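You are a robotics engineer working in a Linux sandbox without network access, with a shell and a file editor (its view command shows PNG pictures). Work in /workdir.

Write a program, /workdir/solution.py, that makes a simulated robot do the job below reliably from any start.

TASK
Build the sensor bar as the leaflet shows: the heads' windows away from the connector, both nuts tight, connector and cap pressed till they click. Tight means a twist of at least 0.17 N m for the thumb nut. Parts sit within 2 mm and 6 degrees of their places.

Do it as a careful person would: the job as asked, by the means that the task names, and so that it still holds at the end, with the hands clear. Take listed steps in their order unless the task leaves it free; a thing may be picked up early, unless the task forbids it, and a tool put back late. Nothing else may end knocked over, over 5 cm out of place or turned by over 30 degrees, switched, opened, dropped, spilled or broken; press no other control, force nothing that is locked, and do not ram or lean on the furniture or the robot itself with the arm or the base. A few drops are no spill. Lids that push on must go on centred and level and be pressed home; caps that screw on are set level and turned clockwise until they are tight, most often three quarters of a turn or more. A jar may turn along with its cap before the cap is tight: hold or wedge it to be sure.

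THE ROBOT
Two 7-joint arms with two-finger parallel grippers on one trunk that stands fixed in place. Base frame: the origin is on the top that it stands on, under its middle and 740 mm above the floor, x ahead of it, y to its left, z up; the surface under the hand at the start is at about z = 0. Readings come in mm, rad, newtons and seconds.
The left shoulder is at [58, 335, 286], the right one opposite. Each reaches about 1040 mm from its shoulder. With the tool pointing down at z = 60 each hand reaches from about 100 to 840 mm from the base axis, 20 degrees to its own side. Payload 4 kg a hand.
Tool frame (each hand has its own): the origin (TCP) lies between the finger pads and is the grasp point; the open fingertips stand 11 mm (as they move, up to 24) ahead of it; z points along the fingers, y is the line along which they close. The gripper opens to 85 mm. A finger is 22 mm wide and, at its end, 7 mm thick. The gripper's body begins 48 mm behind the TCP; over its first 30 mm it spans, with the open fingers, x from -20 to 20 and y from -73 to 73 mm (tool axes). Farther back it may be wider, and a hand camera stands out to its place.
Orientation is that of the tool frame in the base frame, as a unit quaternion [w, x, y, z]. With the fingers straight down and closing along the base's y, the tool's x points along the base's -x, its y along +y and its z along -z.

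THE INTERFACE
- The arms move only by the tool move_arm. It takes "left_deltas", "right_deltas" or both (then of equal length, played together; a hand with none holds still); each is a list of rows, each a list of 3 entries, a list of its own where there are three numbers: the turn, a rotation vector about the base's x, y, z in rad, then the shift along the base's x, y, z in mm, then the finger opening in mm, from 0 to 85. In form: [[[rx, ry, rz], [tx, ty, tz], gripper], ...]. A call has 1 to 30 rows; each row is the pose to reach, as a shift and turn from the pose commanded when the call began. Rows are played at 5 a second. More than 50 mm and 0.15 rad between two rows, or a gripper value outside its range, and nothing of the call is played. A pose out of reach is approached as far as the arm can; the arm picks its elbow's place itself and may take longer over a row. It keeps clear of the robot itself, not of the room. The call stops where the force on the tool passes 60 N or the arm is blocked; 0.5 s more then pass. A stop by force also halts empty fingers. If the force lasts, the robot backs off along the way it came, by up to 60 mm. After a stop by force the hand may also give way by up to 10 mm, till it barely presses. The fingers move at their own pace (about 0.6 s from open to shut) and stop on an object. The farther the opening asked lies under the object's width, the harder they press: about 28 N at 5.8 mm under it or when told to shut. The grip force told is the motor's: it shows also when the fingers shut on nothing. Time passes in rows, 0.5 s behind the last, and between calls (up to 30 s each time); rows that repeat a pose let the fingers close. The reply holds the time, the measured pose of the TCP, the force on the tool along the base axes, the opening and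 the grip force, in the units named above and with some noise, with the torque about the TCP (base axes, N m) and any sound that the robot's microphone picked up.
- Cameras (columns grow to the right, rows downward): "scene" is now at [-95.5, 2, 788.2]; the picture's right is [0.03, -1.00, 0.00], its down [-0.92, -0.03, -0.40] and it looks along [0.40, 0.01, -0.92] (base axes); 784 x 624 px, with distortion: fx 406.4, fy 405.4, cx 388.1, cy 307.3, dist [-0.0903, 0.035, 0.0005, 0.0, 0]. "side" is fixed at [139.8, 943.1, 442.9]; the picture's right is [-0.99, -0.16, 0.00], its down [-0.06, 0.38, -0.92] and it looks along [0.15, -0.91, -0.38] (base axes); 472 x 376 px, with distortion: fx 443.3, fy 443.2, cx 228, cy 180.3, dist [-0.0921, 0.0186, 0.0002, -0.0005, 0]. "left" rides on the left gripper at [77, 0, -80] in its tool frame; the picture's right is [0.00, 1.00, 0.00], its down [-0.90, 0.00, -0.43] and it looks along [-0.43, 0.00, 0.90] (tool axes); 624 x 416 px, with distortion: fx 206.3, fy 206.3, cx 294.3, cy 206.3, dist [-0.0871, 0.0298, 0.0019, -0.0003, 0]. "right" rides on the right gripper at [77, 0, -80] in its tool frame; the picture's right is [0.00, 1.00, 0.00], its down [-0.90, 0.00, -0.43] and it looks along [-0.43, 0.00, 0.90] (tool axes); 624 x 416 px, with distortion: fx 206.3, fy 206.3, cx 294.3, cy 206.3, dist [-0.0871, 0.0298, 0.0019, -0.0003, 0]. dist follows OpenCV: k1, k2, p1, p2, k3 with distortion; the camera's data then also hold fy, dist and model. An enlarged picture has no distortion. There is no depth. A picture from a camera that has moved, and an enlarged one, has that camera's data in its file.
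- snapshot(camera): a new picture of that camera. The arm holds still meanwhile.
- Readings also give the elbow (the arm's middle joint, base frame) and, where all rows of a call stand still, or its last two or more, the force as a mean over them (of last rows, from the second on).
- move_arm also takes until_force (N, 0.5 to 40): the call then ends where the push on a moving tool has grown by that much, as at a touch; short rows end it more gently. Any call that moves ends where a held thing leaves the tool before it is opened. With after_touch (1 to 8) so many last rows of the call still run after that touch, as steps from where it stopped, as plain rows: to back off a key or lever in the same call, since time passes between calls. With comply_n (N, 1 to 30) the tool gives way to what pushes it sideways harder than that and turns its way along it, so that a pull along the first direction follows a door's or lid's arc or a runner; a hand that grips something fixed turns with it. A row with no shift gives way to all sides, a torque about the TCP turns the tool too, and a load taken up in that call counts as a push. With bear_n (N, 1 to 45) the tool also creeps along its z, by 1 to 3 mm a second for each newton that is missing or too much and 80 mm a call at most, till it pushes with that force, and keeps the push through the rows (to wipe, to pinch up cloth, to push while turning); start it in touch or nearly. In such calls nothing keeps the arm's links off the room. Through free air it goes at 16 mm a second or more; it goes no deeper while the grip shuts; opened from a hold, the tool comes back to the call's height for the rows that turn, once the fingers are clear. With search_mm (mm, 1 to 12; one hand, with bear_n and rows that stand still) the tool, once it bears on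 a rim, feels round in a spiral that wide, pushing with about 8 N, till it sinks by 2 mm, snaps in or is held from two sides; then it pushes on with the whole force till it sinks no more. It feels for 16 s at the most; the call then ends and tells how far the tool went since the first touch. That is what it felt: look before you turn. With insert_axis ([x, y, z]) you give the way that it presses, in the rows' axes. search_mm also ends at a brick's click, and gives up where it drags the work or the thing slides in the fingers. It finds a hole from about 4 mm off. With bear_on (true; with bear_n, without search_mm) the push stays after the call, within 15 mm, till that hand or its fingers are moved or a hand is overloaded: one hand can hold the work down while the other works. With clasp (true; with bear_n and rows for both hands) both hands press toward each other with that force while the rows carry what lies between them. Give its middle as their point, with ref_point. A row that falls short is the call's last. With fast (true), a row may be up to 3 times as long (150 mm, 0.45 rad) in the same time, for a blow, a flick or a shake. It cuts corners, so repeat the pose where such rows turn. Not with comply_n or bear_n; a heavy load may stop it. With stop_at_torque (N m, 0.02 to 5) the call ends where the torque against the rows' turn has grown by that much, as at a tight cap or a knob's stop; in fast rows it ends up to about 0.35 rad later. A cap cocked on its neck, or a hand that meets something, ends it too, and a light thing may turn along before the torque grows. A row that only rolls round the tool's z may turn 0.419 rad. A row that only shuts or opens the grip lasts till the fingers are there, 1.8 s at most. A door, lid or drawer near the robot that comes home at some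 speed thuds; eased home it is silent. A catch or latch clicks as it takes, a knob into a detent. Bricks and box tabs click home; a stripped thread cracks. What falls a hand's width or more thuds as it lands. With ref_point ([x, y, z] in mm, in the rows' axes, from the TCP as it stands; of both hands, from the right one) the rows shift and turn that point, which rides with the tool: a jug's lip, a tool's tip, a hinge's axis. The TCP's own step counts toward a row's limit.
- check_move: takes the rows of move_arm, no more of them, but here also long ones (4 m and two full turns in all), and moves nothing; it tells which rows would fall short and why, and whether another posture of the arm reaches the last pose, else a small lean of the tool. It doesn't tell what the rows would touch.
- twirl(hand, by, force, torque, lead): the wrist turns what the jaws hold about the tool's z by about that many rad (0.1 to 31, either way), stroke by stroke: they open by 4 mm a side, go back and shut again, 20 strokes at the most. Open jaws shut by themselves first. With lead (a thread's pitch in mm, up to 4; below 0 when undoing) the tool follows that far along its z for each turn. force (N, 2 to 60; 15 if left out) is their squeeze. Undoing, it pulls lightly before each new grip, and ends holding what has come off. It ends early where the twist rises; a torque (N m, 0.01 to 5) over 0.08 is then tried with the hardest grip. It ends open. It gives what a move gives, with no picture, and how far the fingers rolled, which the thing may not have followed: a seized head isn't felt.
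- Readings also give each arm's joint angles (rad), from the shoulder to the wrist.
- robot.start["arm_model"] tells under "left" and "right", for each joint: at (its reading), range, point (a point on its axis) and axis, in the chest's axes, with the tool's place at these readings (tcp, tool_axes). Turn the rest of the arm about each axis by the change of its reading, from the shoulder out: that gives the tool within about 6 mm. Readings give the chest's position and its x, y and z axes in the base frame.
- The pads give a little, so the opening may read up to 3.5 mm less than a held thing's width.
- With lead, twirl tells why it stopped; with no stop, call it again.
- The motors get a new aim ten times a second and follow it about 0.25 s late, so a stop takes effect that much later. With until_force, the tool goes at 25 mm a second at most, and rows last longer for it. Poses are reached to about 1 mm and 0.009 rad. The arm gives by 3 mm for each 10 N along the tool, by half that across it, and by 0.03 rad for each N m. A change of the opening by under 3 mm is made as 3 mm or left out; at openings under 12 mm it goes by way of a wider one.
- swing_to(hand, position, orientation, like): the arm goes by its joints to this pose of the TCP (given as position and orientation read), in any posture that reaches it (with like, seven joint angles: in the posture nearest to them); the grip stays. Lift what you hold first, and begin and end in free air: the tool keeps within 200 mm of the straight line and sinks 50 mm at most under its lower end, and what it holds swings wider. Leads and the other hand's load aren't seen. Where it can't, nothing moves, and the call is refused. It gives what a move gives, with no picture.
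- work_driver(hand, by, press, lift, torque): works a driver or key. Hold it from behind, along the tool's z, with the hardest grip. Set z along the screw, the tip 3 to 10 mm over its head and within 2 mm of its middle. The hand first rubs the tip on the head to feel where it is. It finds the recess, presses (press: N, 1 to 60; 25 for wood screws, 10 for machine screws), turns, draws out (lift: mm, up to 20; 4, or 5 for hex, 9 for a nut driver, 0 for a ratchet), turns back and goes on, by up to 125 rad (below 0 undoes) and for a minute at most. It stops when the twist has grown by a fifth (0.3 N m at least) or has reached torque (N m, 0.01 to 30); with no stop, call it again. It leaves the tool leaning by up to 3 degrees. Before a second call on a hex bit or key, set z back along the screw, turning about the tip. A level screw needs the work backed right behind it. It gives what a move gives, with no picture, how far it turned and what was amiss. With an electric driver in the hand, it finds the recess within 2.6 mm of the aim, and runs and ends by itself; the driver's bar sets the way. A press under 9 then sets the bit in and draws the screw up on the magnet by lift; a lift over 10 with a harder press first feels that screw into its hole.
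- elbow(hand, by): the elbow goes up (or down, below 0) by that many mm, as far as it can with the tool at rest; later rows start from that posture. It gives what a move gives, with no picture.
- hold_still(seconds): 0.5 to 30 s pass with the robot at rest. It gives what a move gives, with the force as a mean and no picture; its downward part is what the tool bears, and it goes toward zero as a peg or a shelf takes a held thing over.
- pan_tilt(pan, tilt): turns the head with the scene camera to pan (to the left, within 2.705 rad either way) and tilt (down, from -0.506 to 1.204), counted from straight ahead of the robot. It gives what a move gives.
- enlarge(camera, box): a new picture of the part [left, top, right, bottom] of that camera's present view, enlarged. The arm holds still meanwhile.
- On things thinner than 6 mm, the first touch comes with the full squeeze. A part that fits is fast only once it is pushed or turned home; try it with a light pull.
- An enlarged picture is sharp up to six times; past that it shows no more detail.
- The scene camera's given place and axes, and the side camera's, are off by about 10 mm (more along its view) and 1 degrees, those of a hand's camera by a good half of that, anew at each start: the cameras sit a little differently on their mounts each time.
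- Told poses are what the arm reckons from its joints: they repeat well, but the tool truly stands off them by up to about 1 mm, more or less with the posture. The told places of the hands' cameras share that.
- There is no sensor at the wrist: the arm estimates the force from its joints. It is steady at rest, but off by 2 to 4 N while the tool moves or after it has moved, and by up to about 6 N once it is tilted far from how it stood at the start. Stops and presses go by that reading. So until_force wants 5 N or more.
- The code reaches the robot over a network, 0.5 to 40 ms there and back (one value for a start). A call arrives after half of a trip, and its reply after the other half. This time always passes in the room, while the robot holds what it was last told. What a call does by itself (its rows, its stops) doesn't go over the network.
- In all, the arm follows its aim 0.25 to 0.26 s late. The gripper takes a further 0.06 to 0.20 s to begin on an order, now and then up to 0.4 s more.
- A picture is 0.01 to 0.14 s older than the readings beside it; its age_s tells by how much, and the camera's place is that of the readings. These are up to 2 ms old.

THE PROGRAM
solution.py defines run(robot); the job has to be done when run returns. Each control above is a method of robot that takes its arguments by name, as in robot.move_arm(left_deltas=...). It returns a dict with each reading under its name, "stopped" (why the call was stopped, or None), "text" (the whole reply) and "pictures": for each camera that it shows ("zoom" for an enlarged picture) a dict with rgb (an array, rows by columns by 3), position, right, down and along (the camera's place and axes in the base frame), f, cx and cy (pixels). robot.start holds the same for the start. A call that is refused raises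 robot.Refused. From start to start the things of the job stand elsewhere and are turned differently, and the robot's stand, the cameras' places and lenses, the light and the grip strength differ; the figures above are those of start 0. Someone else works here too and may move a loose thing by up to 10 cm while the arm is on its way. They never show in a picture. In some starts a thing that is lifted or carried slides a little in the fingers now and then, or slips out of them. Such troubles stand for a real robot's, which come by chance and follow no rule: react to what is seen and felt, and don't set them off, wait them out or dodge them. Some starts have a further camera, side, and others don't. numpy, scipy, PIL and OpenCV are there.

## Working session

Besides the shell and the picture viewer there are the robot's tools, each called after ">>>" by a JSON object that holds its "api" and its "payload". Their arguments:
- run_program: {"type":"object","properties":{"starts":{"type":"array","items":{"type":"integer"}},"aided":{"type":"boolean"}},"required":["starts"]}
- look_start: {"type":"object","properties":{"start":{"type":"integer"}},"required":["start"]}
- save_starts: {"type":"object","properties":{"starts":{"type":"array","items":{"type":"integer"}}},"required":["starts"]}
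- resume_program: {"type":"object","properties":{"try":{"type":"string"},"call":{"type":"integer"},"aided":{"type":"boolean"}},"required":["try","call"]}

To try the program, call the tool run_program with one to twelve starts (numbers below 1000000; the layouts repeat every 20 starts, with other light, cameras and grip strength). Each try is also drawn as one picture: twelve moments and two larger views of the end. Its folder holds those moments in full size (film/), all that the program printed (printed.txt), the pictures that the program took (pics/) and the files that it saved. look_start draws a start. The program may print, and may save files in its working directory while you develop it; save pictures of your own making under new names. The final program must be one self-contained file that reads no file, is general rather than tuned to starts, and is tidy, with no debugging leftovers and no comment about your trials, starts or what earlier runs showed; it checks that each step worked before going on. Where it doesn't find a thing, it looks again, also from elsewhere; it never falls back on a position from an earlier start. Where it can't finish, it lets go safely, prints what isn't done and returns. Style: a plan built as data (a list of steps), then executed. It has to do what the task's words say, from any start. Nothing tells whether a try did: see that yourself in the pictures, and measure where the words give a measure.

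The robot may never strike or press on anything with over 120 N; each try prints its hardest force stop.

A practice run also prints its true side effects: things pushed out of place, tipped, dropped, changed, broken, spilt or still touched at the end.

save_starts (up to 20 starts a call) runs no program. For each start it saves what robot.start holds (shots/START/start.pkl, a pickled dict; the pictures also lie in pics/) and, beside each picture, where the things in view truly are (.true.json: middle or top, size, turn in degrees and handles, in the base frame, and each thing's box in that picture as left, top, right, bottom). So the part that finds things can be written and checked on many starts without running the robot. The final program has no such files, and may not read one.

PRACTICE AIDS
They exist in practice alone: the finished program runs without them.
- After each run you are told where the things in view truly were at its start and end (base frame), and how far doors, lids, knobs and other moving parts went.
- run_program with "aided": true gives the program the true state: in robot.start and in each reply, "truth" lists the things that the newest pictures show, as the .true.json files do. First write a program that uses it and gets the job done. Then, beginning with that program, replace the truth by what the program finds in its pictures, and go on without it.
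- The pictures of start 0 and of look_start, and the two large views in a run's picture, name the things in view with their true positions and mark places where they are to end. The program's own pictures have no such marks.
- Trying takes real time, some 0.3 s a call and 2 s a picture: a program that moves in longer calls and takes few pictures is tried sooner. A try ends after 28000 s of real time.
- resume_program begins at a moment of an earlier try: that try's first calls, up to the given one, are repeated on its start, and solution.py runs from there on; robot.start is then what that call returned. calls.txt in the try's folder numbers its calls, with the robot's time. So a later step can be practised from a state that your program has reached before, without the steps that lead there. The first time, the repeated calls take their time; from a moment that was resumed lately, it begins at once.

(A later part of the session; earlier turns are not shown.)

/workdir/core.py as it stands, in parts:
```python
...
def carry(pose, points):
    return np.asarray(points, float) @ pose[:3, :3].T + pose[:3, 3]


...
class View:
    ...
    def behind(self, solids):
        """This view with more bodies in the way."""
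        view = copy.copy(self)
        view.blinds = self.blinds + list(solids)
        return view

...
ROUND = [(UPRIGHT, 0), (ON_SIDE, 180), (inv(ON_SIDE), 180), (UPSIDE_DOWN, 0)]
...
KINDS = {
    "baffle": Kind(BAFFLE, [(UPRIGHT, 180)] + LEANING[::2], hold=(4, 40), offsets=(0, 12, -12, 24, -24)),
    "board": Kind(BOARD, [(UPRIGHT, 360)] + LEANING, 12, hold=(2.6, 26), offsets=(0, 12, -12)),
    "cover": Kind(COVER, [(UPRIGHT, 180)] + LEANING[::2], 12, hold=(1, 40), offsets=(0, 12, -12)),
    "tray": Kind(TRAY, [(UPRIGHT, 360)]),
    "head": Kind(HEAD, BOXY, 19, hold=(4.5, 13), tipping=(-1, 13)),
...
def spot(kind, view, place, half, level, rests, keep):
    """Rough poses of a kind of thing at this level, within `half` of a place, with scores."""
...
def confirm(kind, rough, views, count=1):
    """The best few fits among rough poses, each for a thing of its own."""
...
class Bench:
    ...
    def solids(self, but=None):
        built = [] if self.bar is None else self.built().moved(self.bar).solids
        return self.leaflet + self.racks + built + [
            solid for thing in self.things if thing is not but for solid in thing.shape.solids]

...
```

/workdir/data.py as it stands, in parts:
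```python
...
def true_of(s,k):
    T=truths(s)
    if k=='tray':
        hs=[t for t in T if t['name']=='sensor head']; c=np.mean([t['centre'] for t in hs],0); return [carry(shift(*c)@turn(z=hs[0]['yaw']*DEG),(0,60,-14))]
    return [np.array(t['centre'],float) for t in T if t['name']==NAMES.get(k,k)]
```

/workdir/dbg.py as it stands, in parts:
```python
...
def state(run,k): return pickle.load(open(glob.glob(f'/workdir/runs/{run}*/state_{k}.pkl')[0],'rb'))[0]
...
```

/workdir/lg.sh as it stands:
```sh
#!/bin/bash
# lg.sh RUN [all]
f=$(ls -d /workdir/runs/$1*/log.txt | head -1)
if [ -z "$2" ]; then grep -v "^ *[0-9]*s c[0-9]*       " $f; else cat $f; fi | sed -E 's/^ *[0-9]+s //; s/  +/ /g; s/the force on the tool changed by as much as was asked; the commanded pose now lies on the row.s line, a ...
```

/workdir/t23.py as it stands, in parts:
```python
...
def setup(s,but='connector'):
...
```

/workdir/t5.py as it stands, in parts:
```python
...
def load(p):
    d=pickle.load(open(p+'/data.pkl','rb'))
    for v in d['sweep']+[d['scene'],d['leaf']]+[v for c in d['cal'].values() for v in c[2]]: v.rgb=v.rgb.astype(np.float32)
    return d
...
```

View /workdir/v/a.jpg

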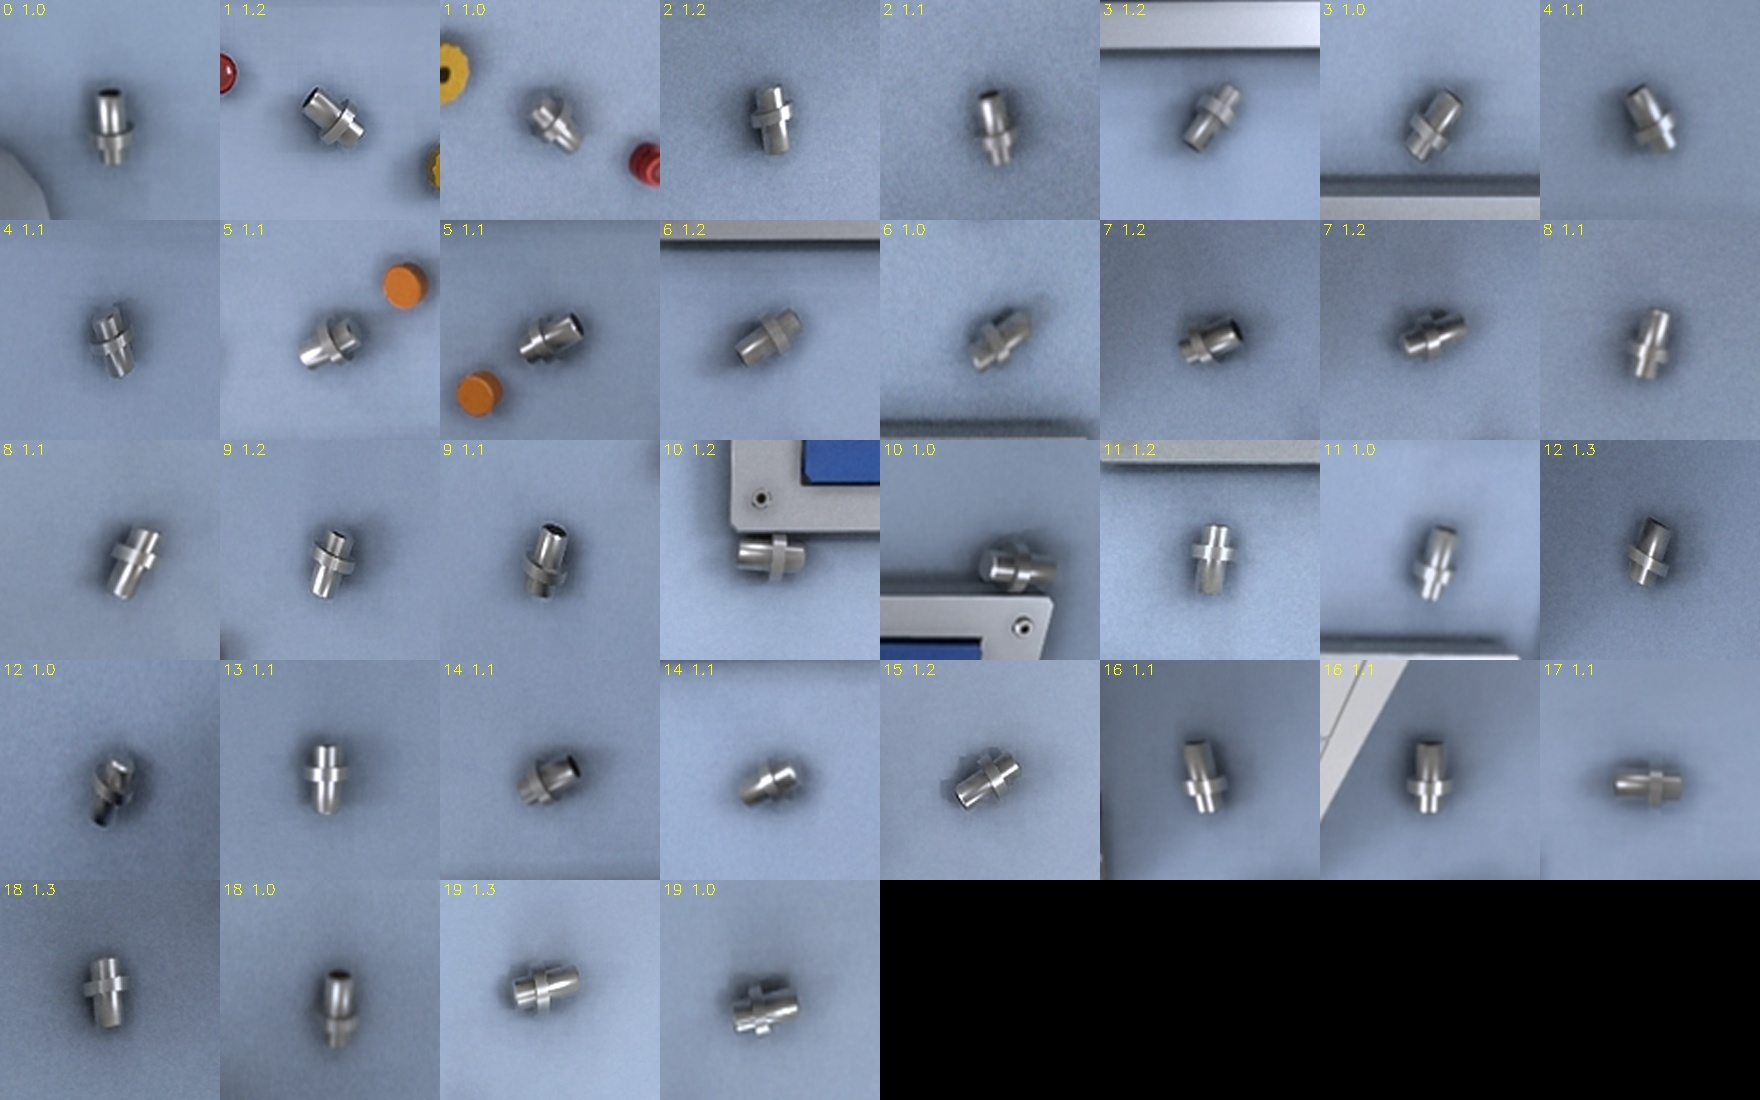

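```bash
cd /workdir && export OMP_NUM_THREADS=1 OPENBLAS_NUM_THREADS=1; cat > t32.py <<'E'
from t23 import *
def boost(rgb,c):
    if c is None: return rgb
    g=rgb.mean(2,keepdims=True); return np.float32(g+(rgb-g)*(150+c)/(g+c))
def case110():
    run='029_start110'; b=state(run,5); b.things=[t for t in b.things if t.name!='connector']; b.done=[]
    vs=[]
    for f in sorted(glob.glob(f'runs/{run}/pics/*_zoom.json')):
        p=json.load(open(f)); n=int(f.split('/')[-1][:3]); pos=np.array(p['position'])
        if pos[2]>600 or n>125 or pos[2]<400: continue
        arm=b.arms[0] if n<=45 else b.arms[1]
        v=pv(run,n,arm); vs.append((v.behind(b.solids()),v.tool[:2,3]))
    return b,vs
for s in sys.argv[1:]:
    if s=='110': b,views=case110(); c=np.array([365,-73.])
    else: b,views,T=setup(int(s)); c=true_of(int(s),'connector')[0]
    o=[]; raw=[v.rgb for v,_ in views]; k=KINDS['connector']
    for cc in (None,60,20):
        for (v,_),r in zip(views,raw): v.rgb=boost(r,cc)
        rough=[it for v,p in views for it in spot(k,v,p,(190,280),0,ROUND,2)]; fs=confirm(k,rough,[v for v,_ in views],2)
        good=[f for f in fs if norm(carry(f.pose,k.middle)[:2]-c[:2])<8]; bad=[f for f in fs if not any(f is g for g in good)]
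        rg=[sc for sc,p in rough if norm(carry(p,k.middle)[:2]-c[:2])<8]; rb=[sc for sc,p in rough if norm(carry(p,k.middle)[:2]-c[:2])>14]
        o.append('%s rough %.2f/%.2f fit %.2f/%.2f'%(cc,max(rg+[0]),max(rb+[0]),good[0].support if good else 0,bad[0].support if bad else 0))
    print(s,' | '.join(o),flush=True)
E
(python3 t32.py 110 0 1 2 3 4 5 6 7 8 > /tmp/a &  python3 t32.py 9 10 11 12 13 14 15 16 17 18 19 > /tmp/b; wait); cat /tmp/a /tmp/b; ls runs/029_start110/pics | grep zoom.png | head -24 | tr '\n' ' '
```

```text
110 None rough 0.66/0.59 fit 0.43/0.00 | 60 rough 0.78/0.60 fit 0.51/0.42 | 20 rough 0.83/0.62 fit 0.62/0.47
0 None rough 1.07/0.64 fit 0.87/0.46 | 60 rough 1.11/0.63 fit 0.86/0.47 | 20 rough 1.10/0.63 fit 0.88/0.48
1 None rough 1.02/0.58 fit 0.75/0.50 | 60 rough 1.05/0.68 fit 0.75/0.51 | 20 rough 1.05/0.68 fit 0.75/0.51
2 None rough 0.98/0.64 fit 0.65/0.00 | 60 rough 1.05/0.49 fit 0.70/0.00 | 20 rough 1.06/0.65 fit 0.73/0.00
3 None rough 0.99/0.58 fit 0.79/0.47 | 60 rough 1.10/0.68 fit 0.87/0.53 | 20 rough 1.12/0.68 fit 0.88/0.52
4 None rough 0.93/0.72 fit 0.69/0.45 | 60 rough 1.09/0.70 fit 0.83/0.46 | 20 rough 1.11/0.69 fit 0.83/0.46
5 None rough 0.94/0.56 fit 0.75/0.44 | 60 rough 0.99/0.53 fit 0.73/0.00 | 20 rough 1.00/0.55 fit 0.75/0.00
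6 None rough 1.04/0.69 fit 0.70/0.44 | 60 rough 1.09/0.63 fit 0.71/0.00 | 20 rough 1.10/0.61 fit 0.73/0.00
7 None rough 0.86/0.71 fit 0.62/0.46 | 60 rough 0.91/0.67 fit 0.63/0.49 | 20 rough 0.92/0.67 fit 0.63/0.00
8 None rough 0.99/0.74 fit 0.67/0.49 | 60 rough 1.11/0.70 fit 0.82/0.46 | 20 rough 1.13/0.69 fit 0.85/0.45
9 None rough 1.05/0.63 fit 0.80/0.50 | 60 rough 1.13/0.62 fit 0.83/0.48 | 20 rough 1.15/0.61 fit 0.84/0.48
10 None rough 0.61/0.60 fit 0.45/0.43 | 60 rough 0.74/0.53 fit 0.60/0.00 | 20 rough 0.80/0.55 fit 0.66/0.00
11 None rough 0.98/0.53 fit 0.73/0.00 | 60 rough 1.11/0.54 fit 0.78/0.00 | 20 rough 1.13/0.60 fit 0.79/0.00
12 None rough 0.98/0.67 fit 0.66/0.51 | 60 rough 1.06/0.67 fit 0.69/0.50 | 20 rough 1.08/0.67 fit 0.71/0.50
13 None rough 0.84/0.67 fit 0.63/0.47 | 60 rough 1.03/0.66 fit 0.75/0.44 | 20 rough 1.06/0.66 fit 0.78/0.43
14 None rough 0.91/0.65 fit 0.69/0.00 | 60 rough 0.92/0.62 fit 0.64/0.00 | 20 rough 0.92/0.62 fit 0.64/0.00
15 None rough 1.02/0.73 fit 0.73/0.47 | 60 rough 1.08/0.70 fit 0.78/0.44 | 20 rough 1.09/0.69 fit 0.74/0.44
16 None rough 1.04/0.63 fit 0.78/0.51 | 60 rough 1.14/0.63 fit 0.89/0.50 | 20 rough 1.16/0.63 fit 0.92/0.50
17 None rough 0.86/0.66 fit 0.63/0.46 | 60 rough 0.91/0.64 fit 0.68/0.46 | 20 rough 0.92/0.63 fit 0.69/0.45
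18 None rough 0.89/0.66 fit 0.62/0.00 | 60 rough 1.06/0.63 fit 0.76/0.00 | 20 rough 1.10/0.63 fit 0.81/0.00
19 None rough 0.89/0.53 fit 0.57/0.47 | 60 rough 0.84/0.56 fit 0.51/0.44 | 20 rough 0.84/0.58 fit 0.51/0.44
011_zoom.png 017_zoom.png 020_zoom.png 022_zoom.png 025_zoom.png 027_zoom.png 030_zoom.png 033_zoom.png 035_zoom.png 038_zoom.png 040_zoom.png 049_zoom.png 052_zoom.png 055_zoom.png 057_zoom.png 059_zoom.png 062_zoom.png 065_zoom.png 067_zoom.png 070_zoom.png 072_zoom.png 078_zoom.png 079_zoom.png 083_zoom.png 
```

```bash
cd /workdir && export OMP_NUM_THREADS=1 OPENBLAS_NUM_THREADS=1; ./lg.sh 029_start108 | awk '/STEP 5/{p=1} /STEP 6/{p=0} p' | grep -v "tray" | head -56; ./lg.sh 029_start108 all | awk '/^c660/{p=1} p' | head -36
```

```text
c256 STEP 5 connector
c263 fit 87 bears_out score 0.71 sup 0.92 [ 0.64 0.85 -0.1 ] [-0.01 -0. 0.8 ]
c263 update nut True [166.2 -46.95 0. ] yaw -3.1 tilt 0.0
c263 fit 88 bears_out score 0.97 sup 1.18 [ 0.01 -2.72 -0.17] [-0.04 0.02 -0.96]
c263 update red lens True [ 221.44 -230.07 0. ] yaw -1.4 tilt 0.0
c263 fit 89 bears_out score 0.44 sup 0.44 [ 0.21 1.09 -0.04] [-0. -0.01 3.07]
c263 search connector [ 201.14 -148.68 9.5 ] yaw 79.3 tilt 90.0
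c263 fit 90 bears_out score 0.44 sup 0.44 [ 0.1 0.13 -0.03] [-0. -0.01 0.41]
c263 search connector [196.57 -67.04 38.5 ] yaw 56.4 tilt 90.0
c263 fit 91 bears_out score 0.61 sup 0.60 [-0.07 0.37 0.06] [0.01 0.01 1.35]
c263 update connector True [196.57 -67.04 38.5 ] yaw 56.4 tilt 90.0
c264 search connector [177.4 -54.81 38.5 ] yaw 57.3 tilt 90.0
c264 fit 92 bears_out score 0.33 sup 0.36 [-0.24 0.14 0.05] [-0. 0. 0.16]
c264 search connector [168.48 -49.21 28.5 ] yaw 59.0 tilt 90.0
c264 fit 93 bears_out score 0.32 sup 0.35 [ 0.05 -0.09 -0.03] [-0.01 -0.01 0.22]
c264 fit 94 bears_out score 0.35 sup 0.40 [-0.43 0.25 0.14] [0.01 0.01 1.43]
c264 update connector False [196.57 -67.04 38.5 ] yaw 56.4 tilt 90.0
c266 fit 95 bears_out score 0.63 sup 0.62 [-4.04 8.08 0.11] [-0. -0. 5.43]
c266 update connector True [196.57 -67.04 38.5 ] yaw 56.4 tilt 90.0
c267 search connector [187.17 -56.06 57. ] yaw -5.5 tilt 180.0
c267 fit 96 bears_out score 0.39 sup 0.48 [-0.07 0.03 0.06] [0. 0.01 2.35]
c267 update connector True [187.17 -56.06 57. ] yaw -5.5 tilt 180.0
c267 fit 97 refine score 0.39 sup 0.48 [-0.07 0.03 0.06] [0. 0.01 2.35]
c267 fit 98 refine score 0.50 sup 0.72 [ 0.06 0.03 -1.02] [ 1.35 4.67 -2.19]
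c273 fit 99 refine score 0.10 sup -0.13 [ 0.09 1.22 -0. ] [0. 0. 0.39]
c273 fit 100 refine score 0.11 sup -0.10 [-1.1 -1.13 -2.71] [4.22 0.44 0.84]
c273 !! take the connector isn't where it was
c273 TROUBLE connector the connector isn't where it was
c273 == saved t273
c273 RECOVER True
c275 STEP 5 connector
c277 fit 101 bears_out score 0.69 sup 0.87 [ 0.88 0.03 -0.08] [-0. -0. 0.4]
c277 update nut True [166.2 -46.95 0. ] yaw -3.1 tilt 0.0
c277 fit 102 bears_out score 0.00 sup 0.05 [ 0.04 -0.84 0. ] [-0. -0. -0.01]
c277 search connector 
c277 search connector [ 202.23 -150.56 9.5 ] yaw 77.2 tilt 90.0
c277 fit 103 bears_out score 0.69 sup 0.79 [-0.03 0.14 -0.05] [0. 0.02 0.33]
c277 update connector True [ 202.23 -150.56 9.5 ] yaw 77.2 tilt 90.0
c278 search connector [ 202.28 -150.36 9.5 ] yaw 76.7 tilt 90.0
c278 fit 104 bears_out score 0.60 sup 0.94 [ 0.09 -0.13 0.12] [-0. 0.01 -0.02]
c278 update connector True [ 202.28 -150.36 9.5 ] yaw 76.7 tilt 90.0
c278 fit 105 refine score 0.60 sup 0.94 [ 0.09 -0.13 0.12] [-0. 0.01 -0.02]
c278 fit 106 refine score 0.60 sup 0.93 [-0.26 0.36 0.54] [ 1.07 -0.3 0.04]
c283 fit 107 refine score 0.49 sup 0.70 [0.7 0.57 0.08] [-0.02 -0.08 -0.05]
c283 fit 108 refine score 0.49 sup 0.69 [-0.04 -0. 0.25] [-2.67 -0.09 -0.05]
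c287 take connector left [ 188.66 -147.15 25.81] yaw 166.7 tilt 180.0 w 19.0 op 29.0 cost -5.7
c290 fit 109 measure_load score 0.84 sup 1.13 [-0.33 0.27 0.21] [0. 0.58 0. ]
c290 measure_load [ 14.24 0.27 -15.46] yaw 90.0 tilt 89.5
c297 fit 110 bears_out score 0.67 sup 0.87 [ 1.55 0.33 -0.09] [-0.01 0.01 0.1 ]
c297 update nut True [166.2 -46.95 0. ] yaw -3.1 tilt 0.0
c297 fit 111 bears_out score 0.66 sup 0.74 [ 0.42 -5.67 -0.07] [-0. 0.03 0.91]
c297 update connector True [ 134. -125.63 9.5 ] yaw 90.0 tilt 90.0
c298 search connector [ 134.69 -131.63 9.5 ] yaw 89.9 tilt 90.0
c298 fit 112 bears_out score 0.55 sup 0.80 [ 0.02 -0.01 0.02] [-0. -0. -0.01]
c298 update connector True [ 134.69 -131.63 9.5 ] yaw 89.9 tilt 90.0
c298 fit 113 refine score 0.55 sup 0.80 [ 0.02 -0.01 0.02] [-0. -0. -0.01]
c660 move_arm right [ 315. -119.3 107.2] F [-0.5 -0.4 -2.1] op 24.0 t 1332.3 
c661 move_arm right {'until_force': 8} [ 315.4 -119.9 98.7] F [ 0.6 -0.7 -0.1] op 24.0 t 1333.6 
c662 move_arm right {'until_force': 8} [ 315.6 -119.6 92.6] F [ 0.2 -0.5 -0.9] op 24.0 t 1334.9 
c662 put_in nut over goal [ 0.67 -0.4 4.78]
c663 twirl 0.25 [315.8, -118.7, 89.7] ['fingers rolled: 1.745', 'strokes: 2', 'stopped: the grip shut on nothing']
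c663 twirl right {'by': 20, 'force': 15, 'torque': 0.25, 'lead': 1} [ 315.8 -118.7 89.7] F [-0.9 -1.2 -0.5] op 0.0 t 1355.6 the grip shut on nothing 
c664 move_arm right [ 315.8 -118.7 89.6] F [-1. -1.2 -0.4] op 0.0 t 1356.5 
c664 TROUBLE nut the nut has slipped out of the fingers
c664 == saved t664
c664 RECOVER True
c665 move_arm right [ 315.8 -118.7 89.6] F [-0.9 -1.1 -0.5] op 8.0 t 1357.8 
c666 move_arm right {'until_force': 15} [ 316.5 -118.9 129.6] F [-1. -1.9 -1.3] op 8.0 t 1360.2 
c666 STEP 13 nut
c667 swing_to right [ 363.5 -544.1 175.4] F [-0.3 -1.9 -1.3] op 8.0 t 1364.8 
c668 swing_to right [ -88.5 -704.9 232.8] F [ 2.1 -2. -0.6] op 8.0 t 1369.2 
c669 swing_to left [-87.8 705.1 233.1] F [-1. -1.2 0.3] op 35.2 t 1370.0 
c670 swing_to right [ -88.2 -705. 232.8] F [ 2.1 -2. -0.6] op 8.0 t 1370.8 
c671 swing_to left [-87.8 705.1 233.1] F [-1.1 -1.2 0.2] op 35.2 t 1371.5 
c672 swing_to right [ -88.2 -705. 232.8] F [ 2. -2. -0.7] op 8.0 t 1372.2 
c673 swing_to left [-87.8 705.1 233.1] F [-1.2 -1.4 0. ] op 35.2 t 1373.0 
c674 swing_to right [ -88.2 -705. 232.8] F [ 2.1 -2.1 -0.8] op 8.0 t 1373.8 
c674 !! locate no camera gets there
c674 TROUBLE nut no camera gets there
c674 == saved t674
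c674 RECOVER True
c675 move_arm left [-87.8 705.1 233.1] F [-1.2 -1.2 0.1] op 43.2 t 1374.9 
c676 move_arm left {'until_force': 15} [-87.8 705.1 233.1] F [-1.3 -1.2 0.1] op 43.2 t 1375.8 
c676 STEP 13 nut
c677 swing_to left [-87.8 705.1 233.1] F [-1.1 -1.2 0.1] op 43.2 t 1376.6 
c678 swing_to right [ -88.2 -705. 232.8] F [ 2.1 -2.1 -0.7] op 8.0 t 1377.3 
c679 swing_to left [-87.8 705.1 233.1] F [-1.1 -1.3 0. ] op 43.2 t 1378.1 
c680 swing_to right [ -88.2 -705. 232.8] F [ 2. -2.1 -0.7] op 8.0 t 1378.8 
c681 swing_to left [-87.7 705.1 233.1] F [-1.2 -1.3 0.3] op 43.2 t 1379.5 
c682 swing_to right [ -88.2 -705. 232.8] F [ 2.1 -2. -0.6] op 8.0 t 1380.3 
c683 swing_to left [-87.8 705.1 233.1] F [-1.1 -1.3 0.1] op 43.2 t 1381.0 
c683 !! locate no camera gets there
```

View /workdir/start0/pics/000_scene.png

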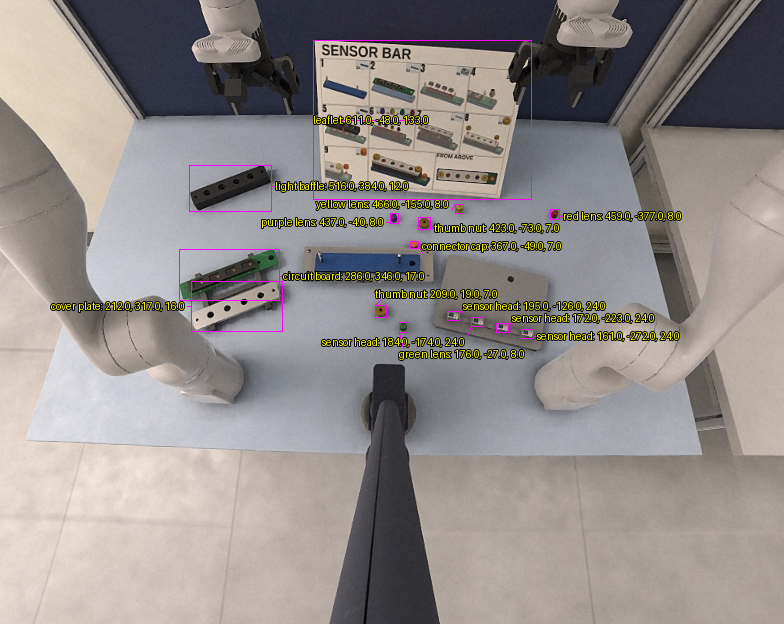

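```bash
cd /workdir && cat fake.py fakeall.sh ed.py; ls runs/029_start108 | grep -v fit_ | head -40
```

```text
"""offline kinematic stand-in for planning tests"""
import core,sys,traceback
from data import *
cv2.setNumThreads(1)
class Fake:
    class Refused(Exception): pass
    def __init__(s,start):
        s.start=start; s.m={k:Arm(s,k) for k in('left','right')}; s.j={k:a.joints for k,a in s.m.items()}; s.op={k:85 for k in s.m}; s.w=0; s.n=0; s.trace=[]
        for k,a in s.m.items(): s.start[k+'_position']=list(a.chain(a.joints)[2][:3,3])
    def reply(s):
        r={'stopped':None,'text':'heard: snap'}; s.n+=1
        for k,a in s.m.items():
            P=a.chain(s.j[k])[2]; x,y,z,w=Rotation.from_matrix(P[:3,:3]).as_quat()
            r.update({k+'_position':P[:3,3],k+'_orientation':[w,x,y,z],k+'_joint angles':s.j[k],k+'_opening':s.op[k],k+'_grasp_force':0,k+'_force':[0,0,0]})
        return r
    def swing_to(s,hand,position,orientation,like): s.j[hand]=np.array(like); s.trace.append(position); return s.reply()
    def twirl(s,**k): return dict(s.reply(),stopped='rose to the torque')
    def move_arm(s,left_deltas=None,right_deltas=None,**k):
        side='left' if left_deltas else 'right'; a=s.m[side]; P=a.chain(s.j[side])[2]
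        for r,t,g in left_deltas or right_deltas:
            lim=a.limits; a.limits=lim+(-.08,.08); j=a.solve(nudge(P,np.r_[t,r]),s.j[side]); a.limits=lim
            if j is None: print('   fake: unreachable',side,P[:3,3],t); break
            s.j[side]=j; s.op[side]=g if g>0 else s.w
        return s.reply()
class Dummy:
    def behind(s,x): return s
    def shows(s,p): return np.zeros(1)
Arm.look=lambda s,p: Dummy()
core.refine=lambda t,v,reach=4: Fit(t.pose,1,1)
class Sim(Fitter):
    def update(s,*a,**k): return True
    def measure_load(s,a,v): pass
    def measure_bar(s,*a): pass
    def sits(s,*a): return True
    def take(s,t,a,g,j):
        s.robot.w=g.width; s.notes.append(f"{t.name[:4]}:{a.side[0]}{np.arccos(-g.tool[2,2])/DEG:.0f}"); super().take(t,a,g,j); s.robot.trace=[]
    def convey(s,a,g):
        s.robot.trace=[]; r=super().convey(a,g); z=max(p[2] for p in s.robot.trace)-28
        if z>85: s.notes.append('HIGH%d'%z)
        return r
def make(n):
    st=pickle.load(open(f'shots/{n}/start.pkl','rb')); b=Sim(Fake(st)); b.notes=[]
    d=pickle.load(open(RUNS[n]+'/data.pkl','rb')); b.bar=d['cal']['left'][1]
    for a in b.arms: a.bar=b.bar
    T=truths(n); l=[t for t in T if t['name']=='leaflet']
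    b.leaflet=LEAFLET.moved(shift(*l[0]['centre'][:2])@turn(z=l[0]['yaw']*DEG)@shift(y=-96.5) if l else flattened(d['leaflet'])).solids
    for k,kind in KINDS.items():
        if k=='tray':
            h=[t for t in T if t['name']=='sensor head'][0]; c=true_of(n,k)[0]; b.things.append(Thing(k,shift(*c[:2])@turn(z=h['yaw']*DEG))); continue
        for t in T:
            if t['name']==NAMES.get(k,k):
                rest=turn(y=np.pi/2) if t['tilt']>45 else UPRIGHT
                b.things.append(Thing(k,shift(*t['centre'][:2],kind.level)@turn(z=t['yaw']*DEG)@kind.lying(rest)))
                if kind.long and kind.level: b.racks+=RACK.moved(b.things[-1].pose@shift(kind.middle[0])).solids
    for a in b.arms: b.park(a)
    return b
if __name__=='__main__':
  for n in map(int,sys.argv[1:]):
    t=time.time(); b=make(n)
    for step in PLAN:
        try:
            try: b.do(step)
            except Trouble as e:
                b.notes.append(f'({e} {[f.name for f in traceback.extract_tb(e.__traceback__)][2:]})'); b.recover(True); b.do(step)
        except Trouble as e:
            b.notes.append(f'\n   !!{step.name}: {e} {[f.name for f in traceback.extract_tb(e.__traceback__)][2:]}\n')
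            for a in b.arms:
                a.load=None
                if a not in b.parked: a.slide(shift(z=80)@a.aim)
            b.things=[t for t in b.things if t is not next((t for t in b.things if t.name==step.name),None)]; b.done.append(step)
    print(n,'%.0fs'%(time.time()-t),b.robot.n,' '.join(x for x in b.notes),flush=True)
export OMP_NUM_THREADS=1 OPENBLAS_NUM_THREADS=1; timeout 560 python3 fake.py 0 1 2 3 4 5 6 7 8 9 > /tmp/a 2>&1 & timeout 560 python3 fake.py 10 11 12 13 14 15 16 17 18 19 > /tmp/b 2>&1; wait; cat /tmp/a /tmp/b | sed -E 's/ [a-z ]{4}:[lr]0//g'
def edit(f,*pairs):
    f='/workdir/src/'+f; s=open(f).read()
    for a,b in zip(pairs[::2],pairs[1::2]):
        assert s.count(a)==1,(f,a,s.count(a))
        s=s.replace(a,b)
    open(f,'w').write(s)
def cut(f,a,b,new):
    f='/workdir/src/'+f; s=open(f).read(); i=s.index(a); j=s.index(b,i) if b else len(s)
    open(f,'w').write(s[:i]+new+s[j:])
calls.txt
film
film.png
log.txt
pics
printed.txt
solution.py
state_0.pkl
state_1.pkl
state_10.pkl
state_11.pkl
state_12.pkl
state_13.pkl
state_2.pkl
state_3.pkl
state_4.pkl
state_5.pkl
state_6.pkl
state_7.pkl
state_8.pkl
state_9.pkl
state_t273.pkl
state_t299.pkl
state_t664.pkl
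state_t674.pkl
state_t683.pkl
state_t692.pkl
state_t701.pkl
state_t710.pkl
state_t719.pkl
state_t728.pkl
state_t730.pkl
```

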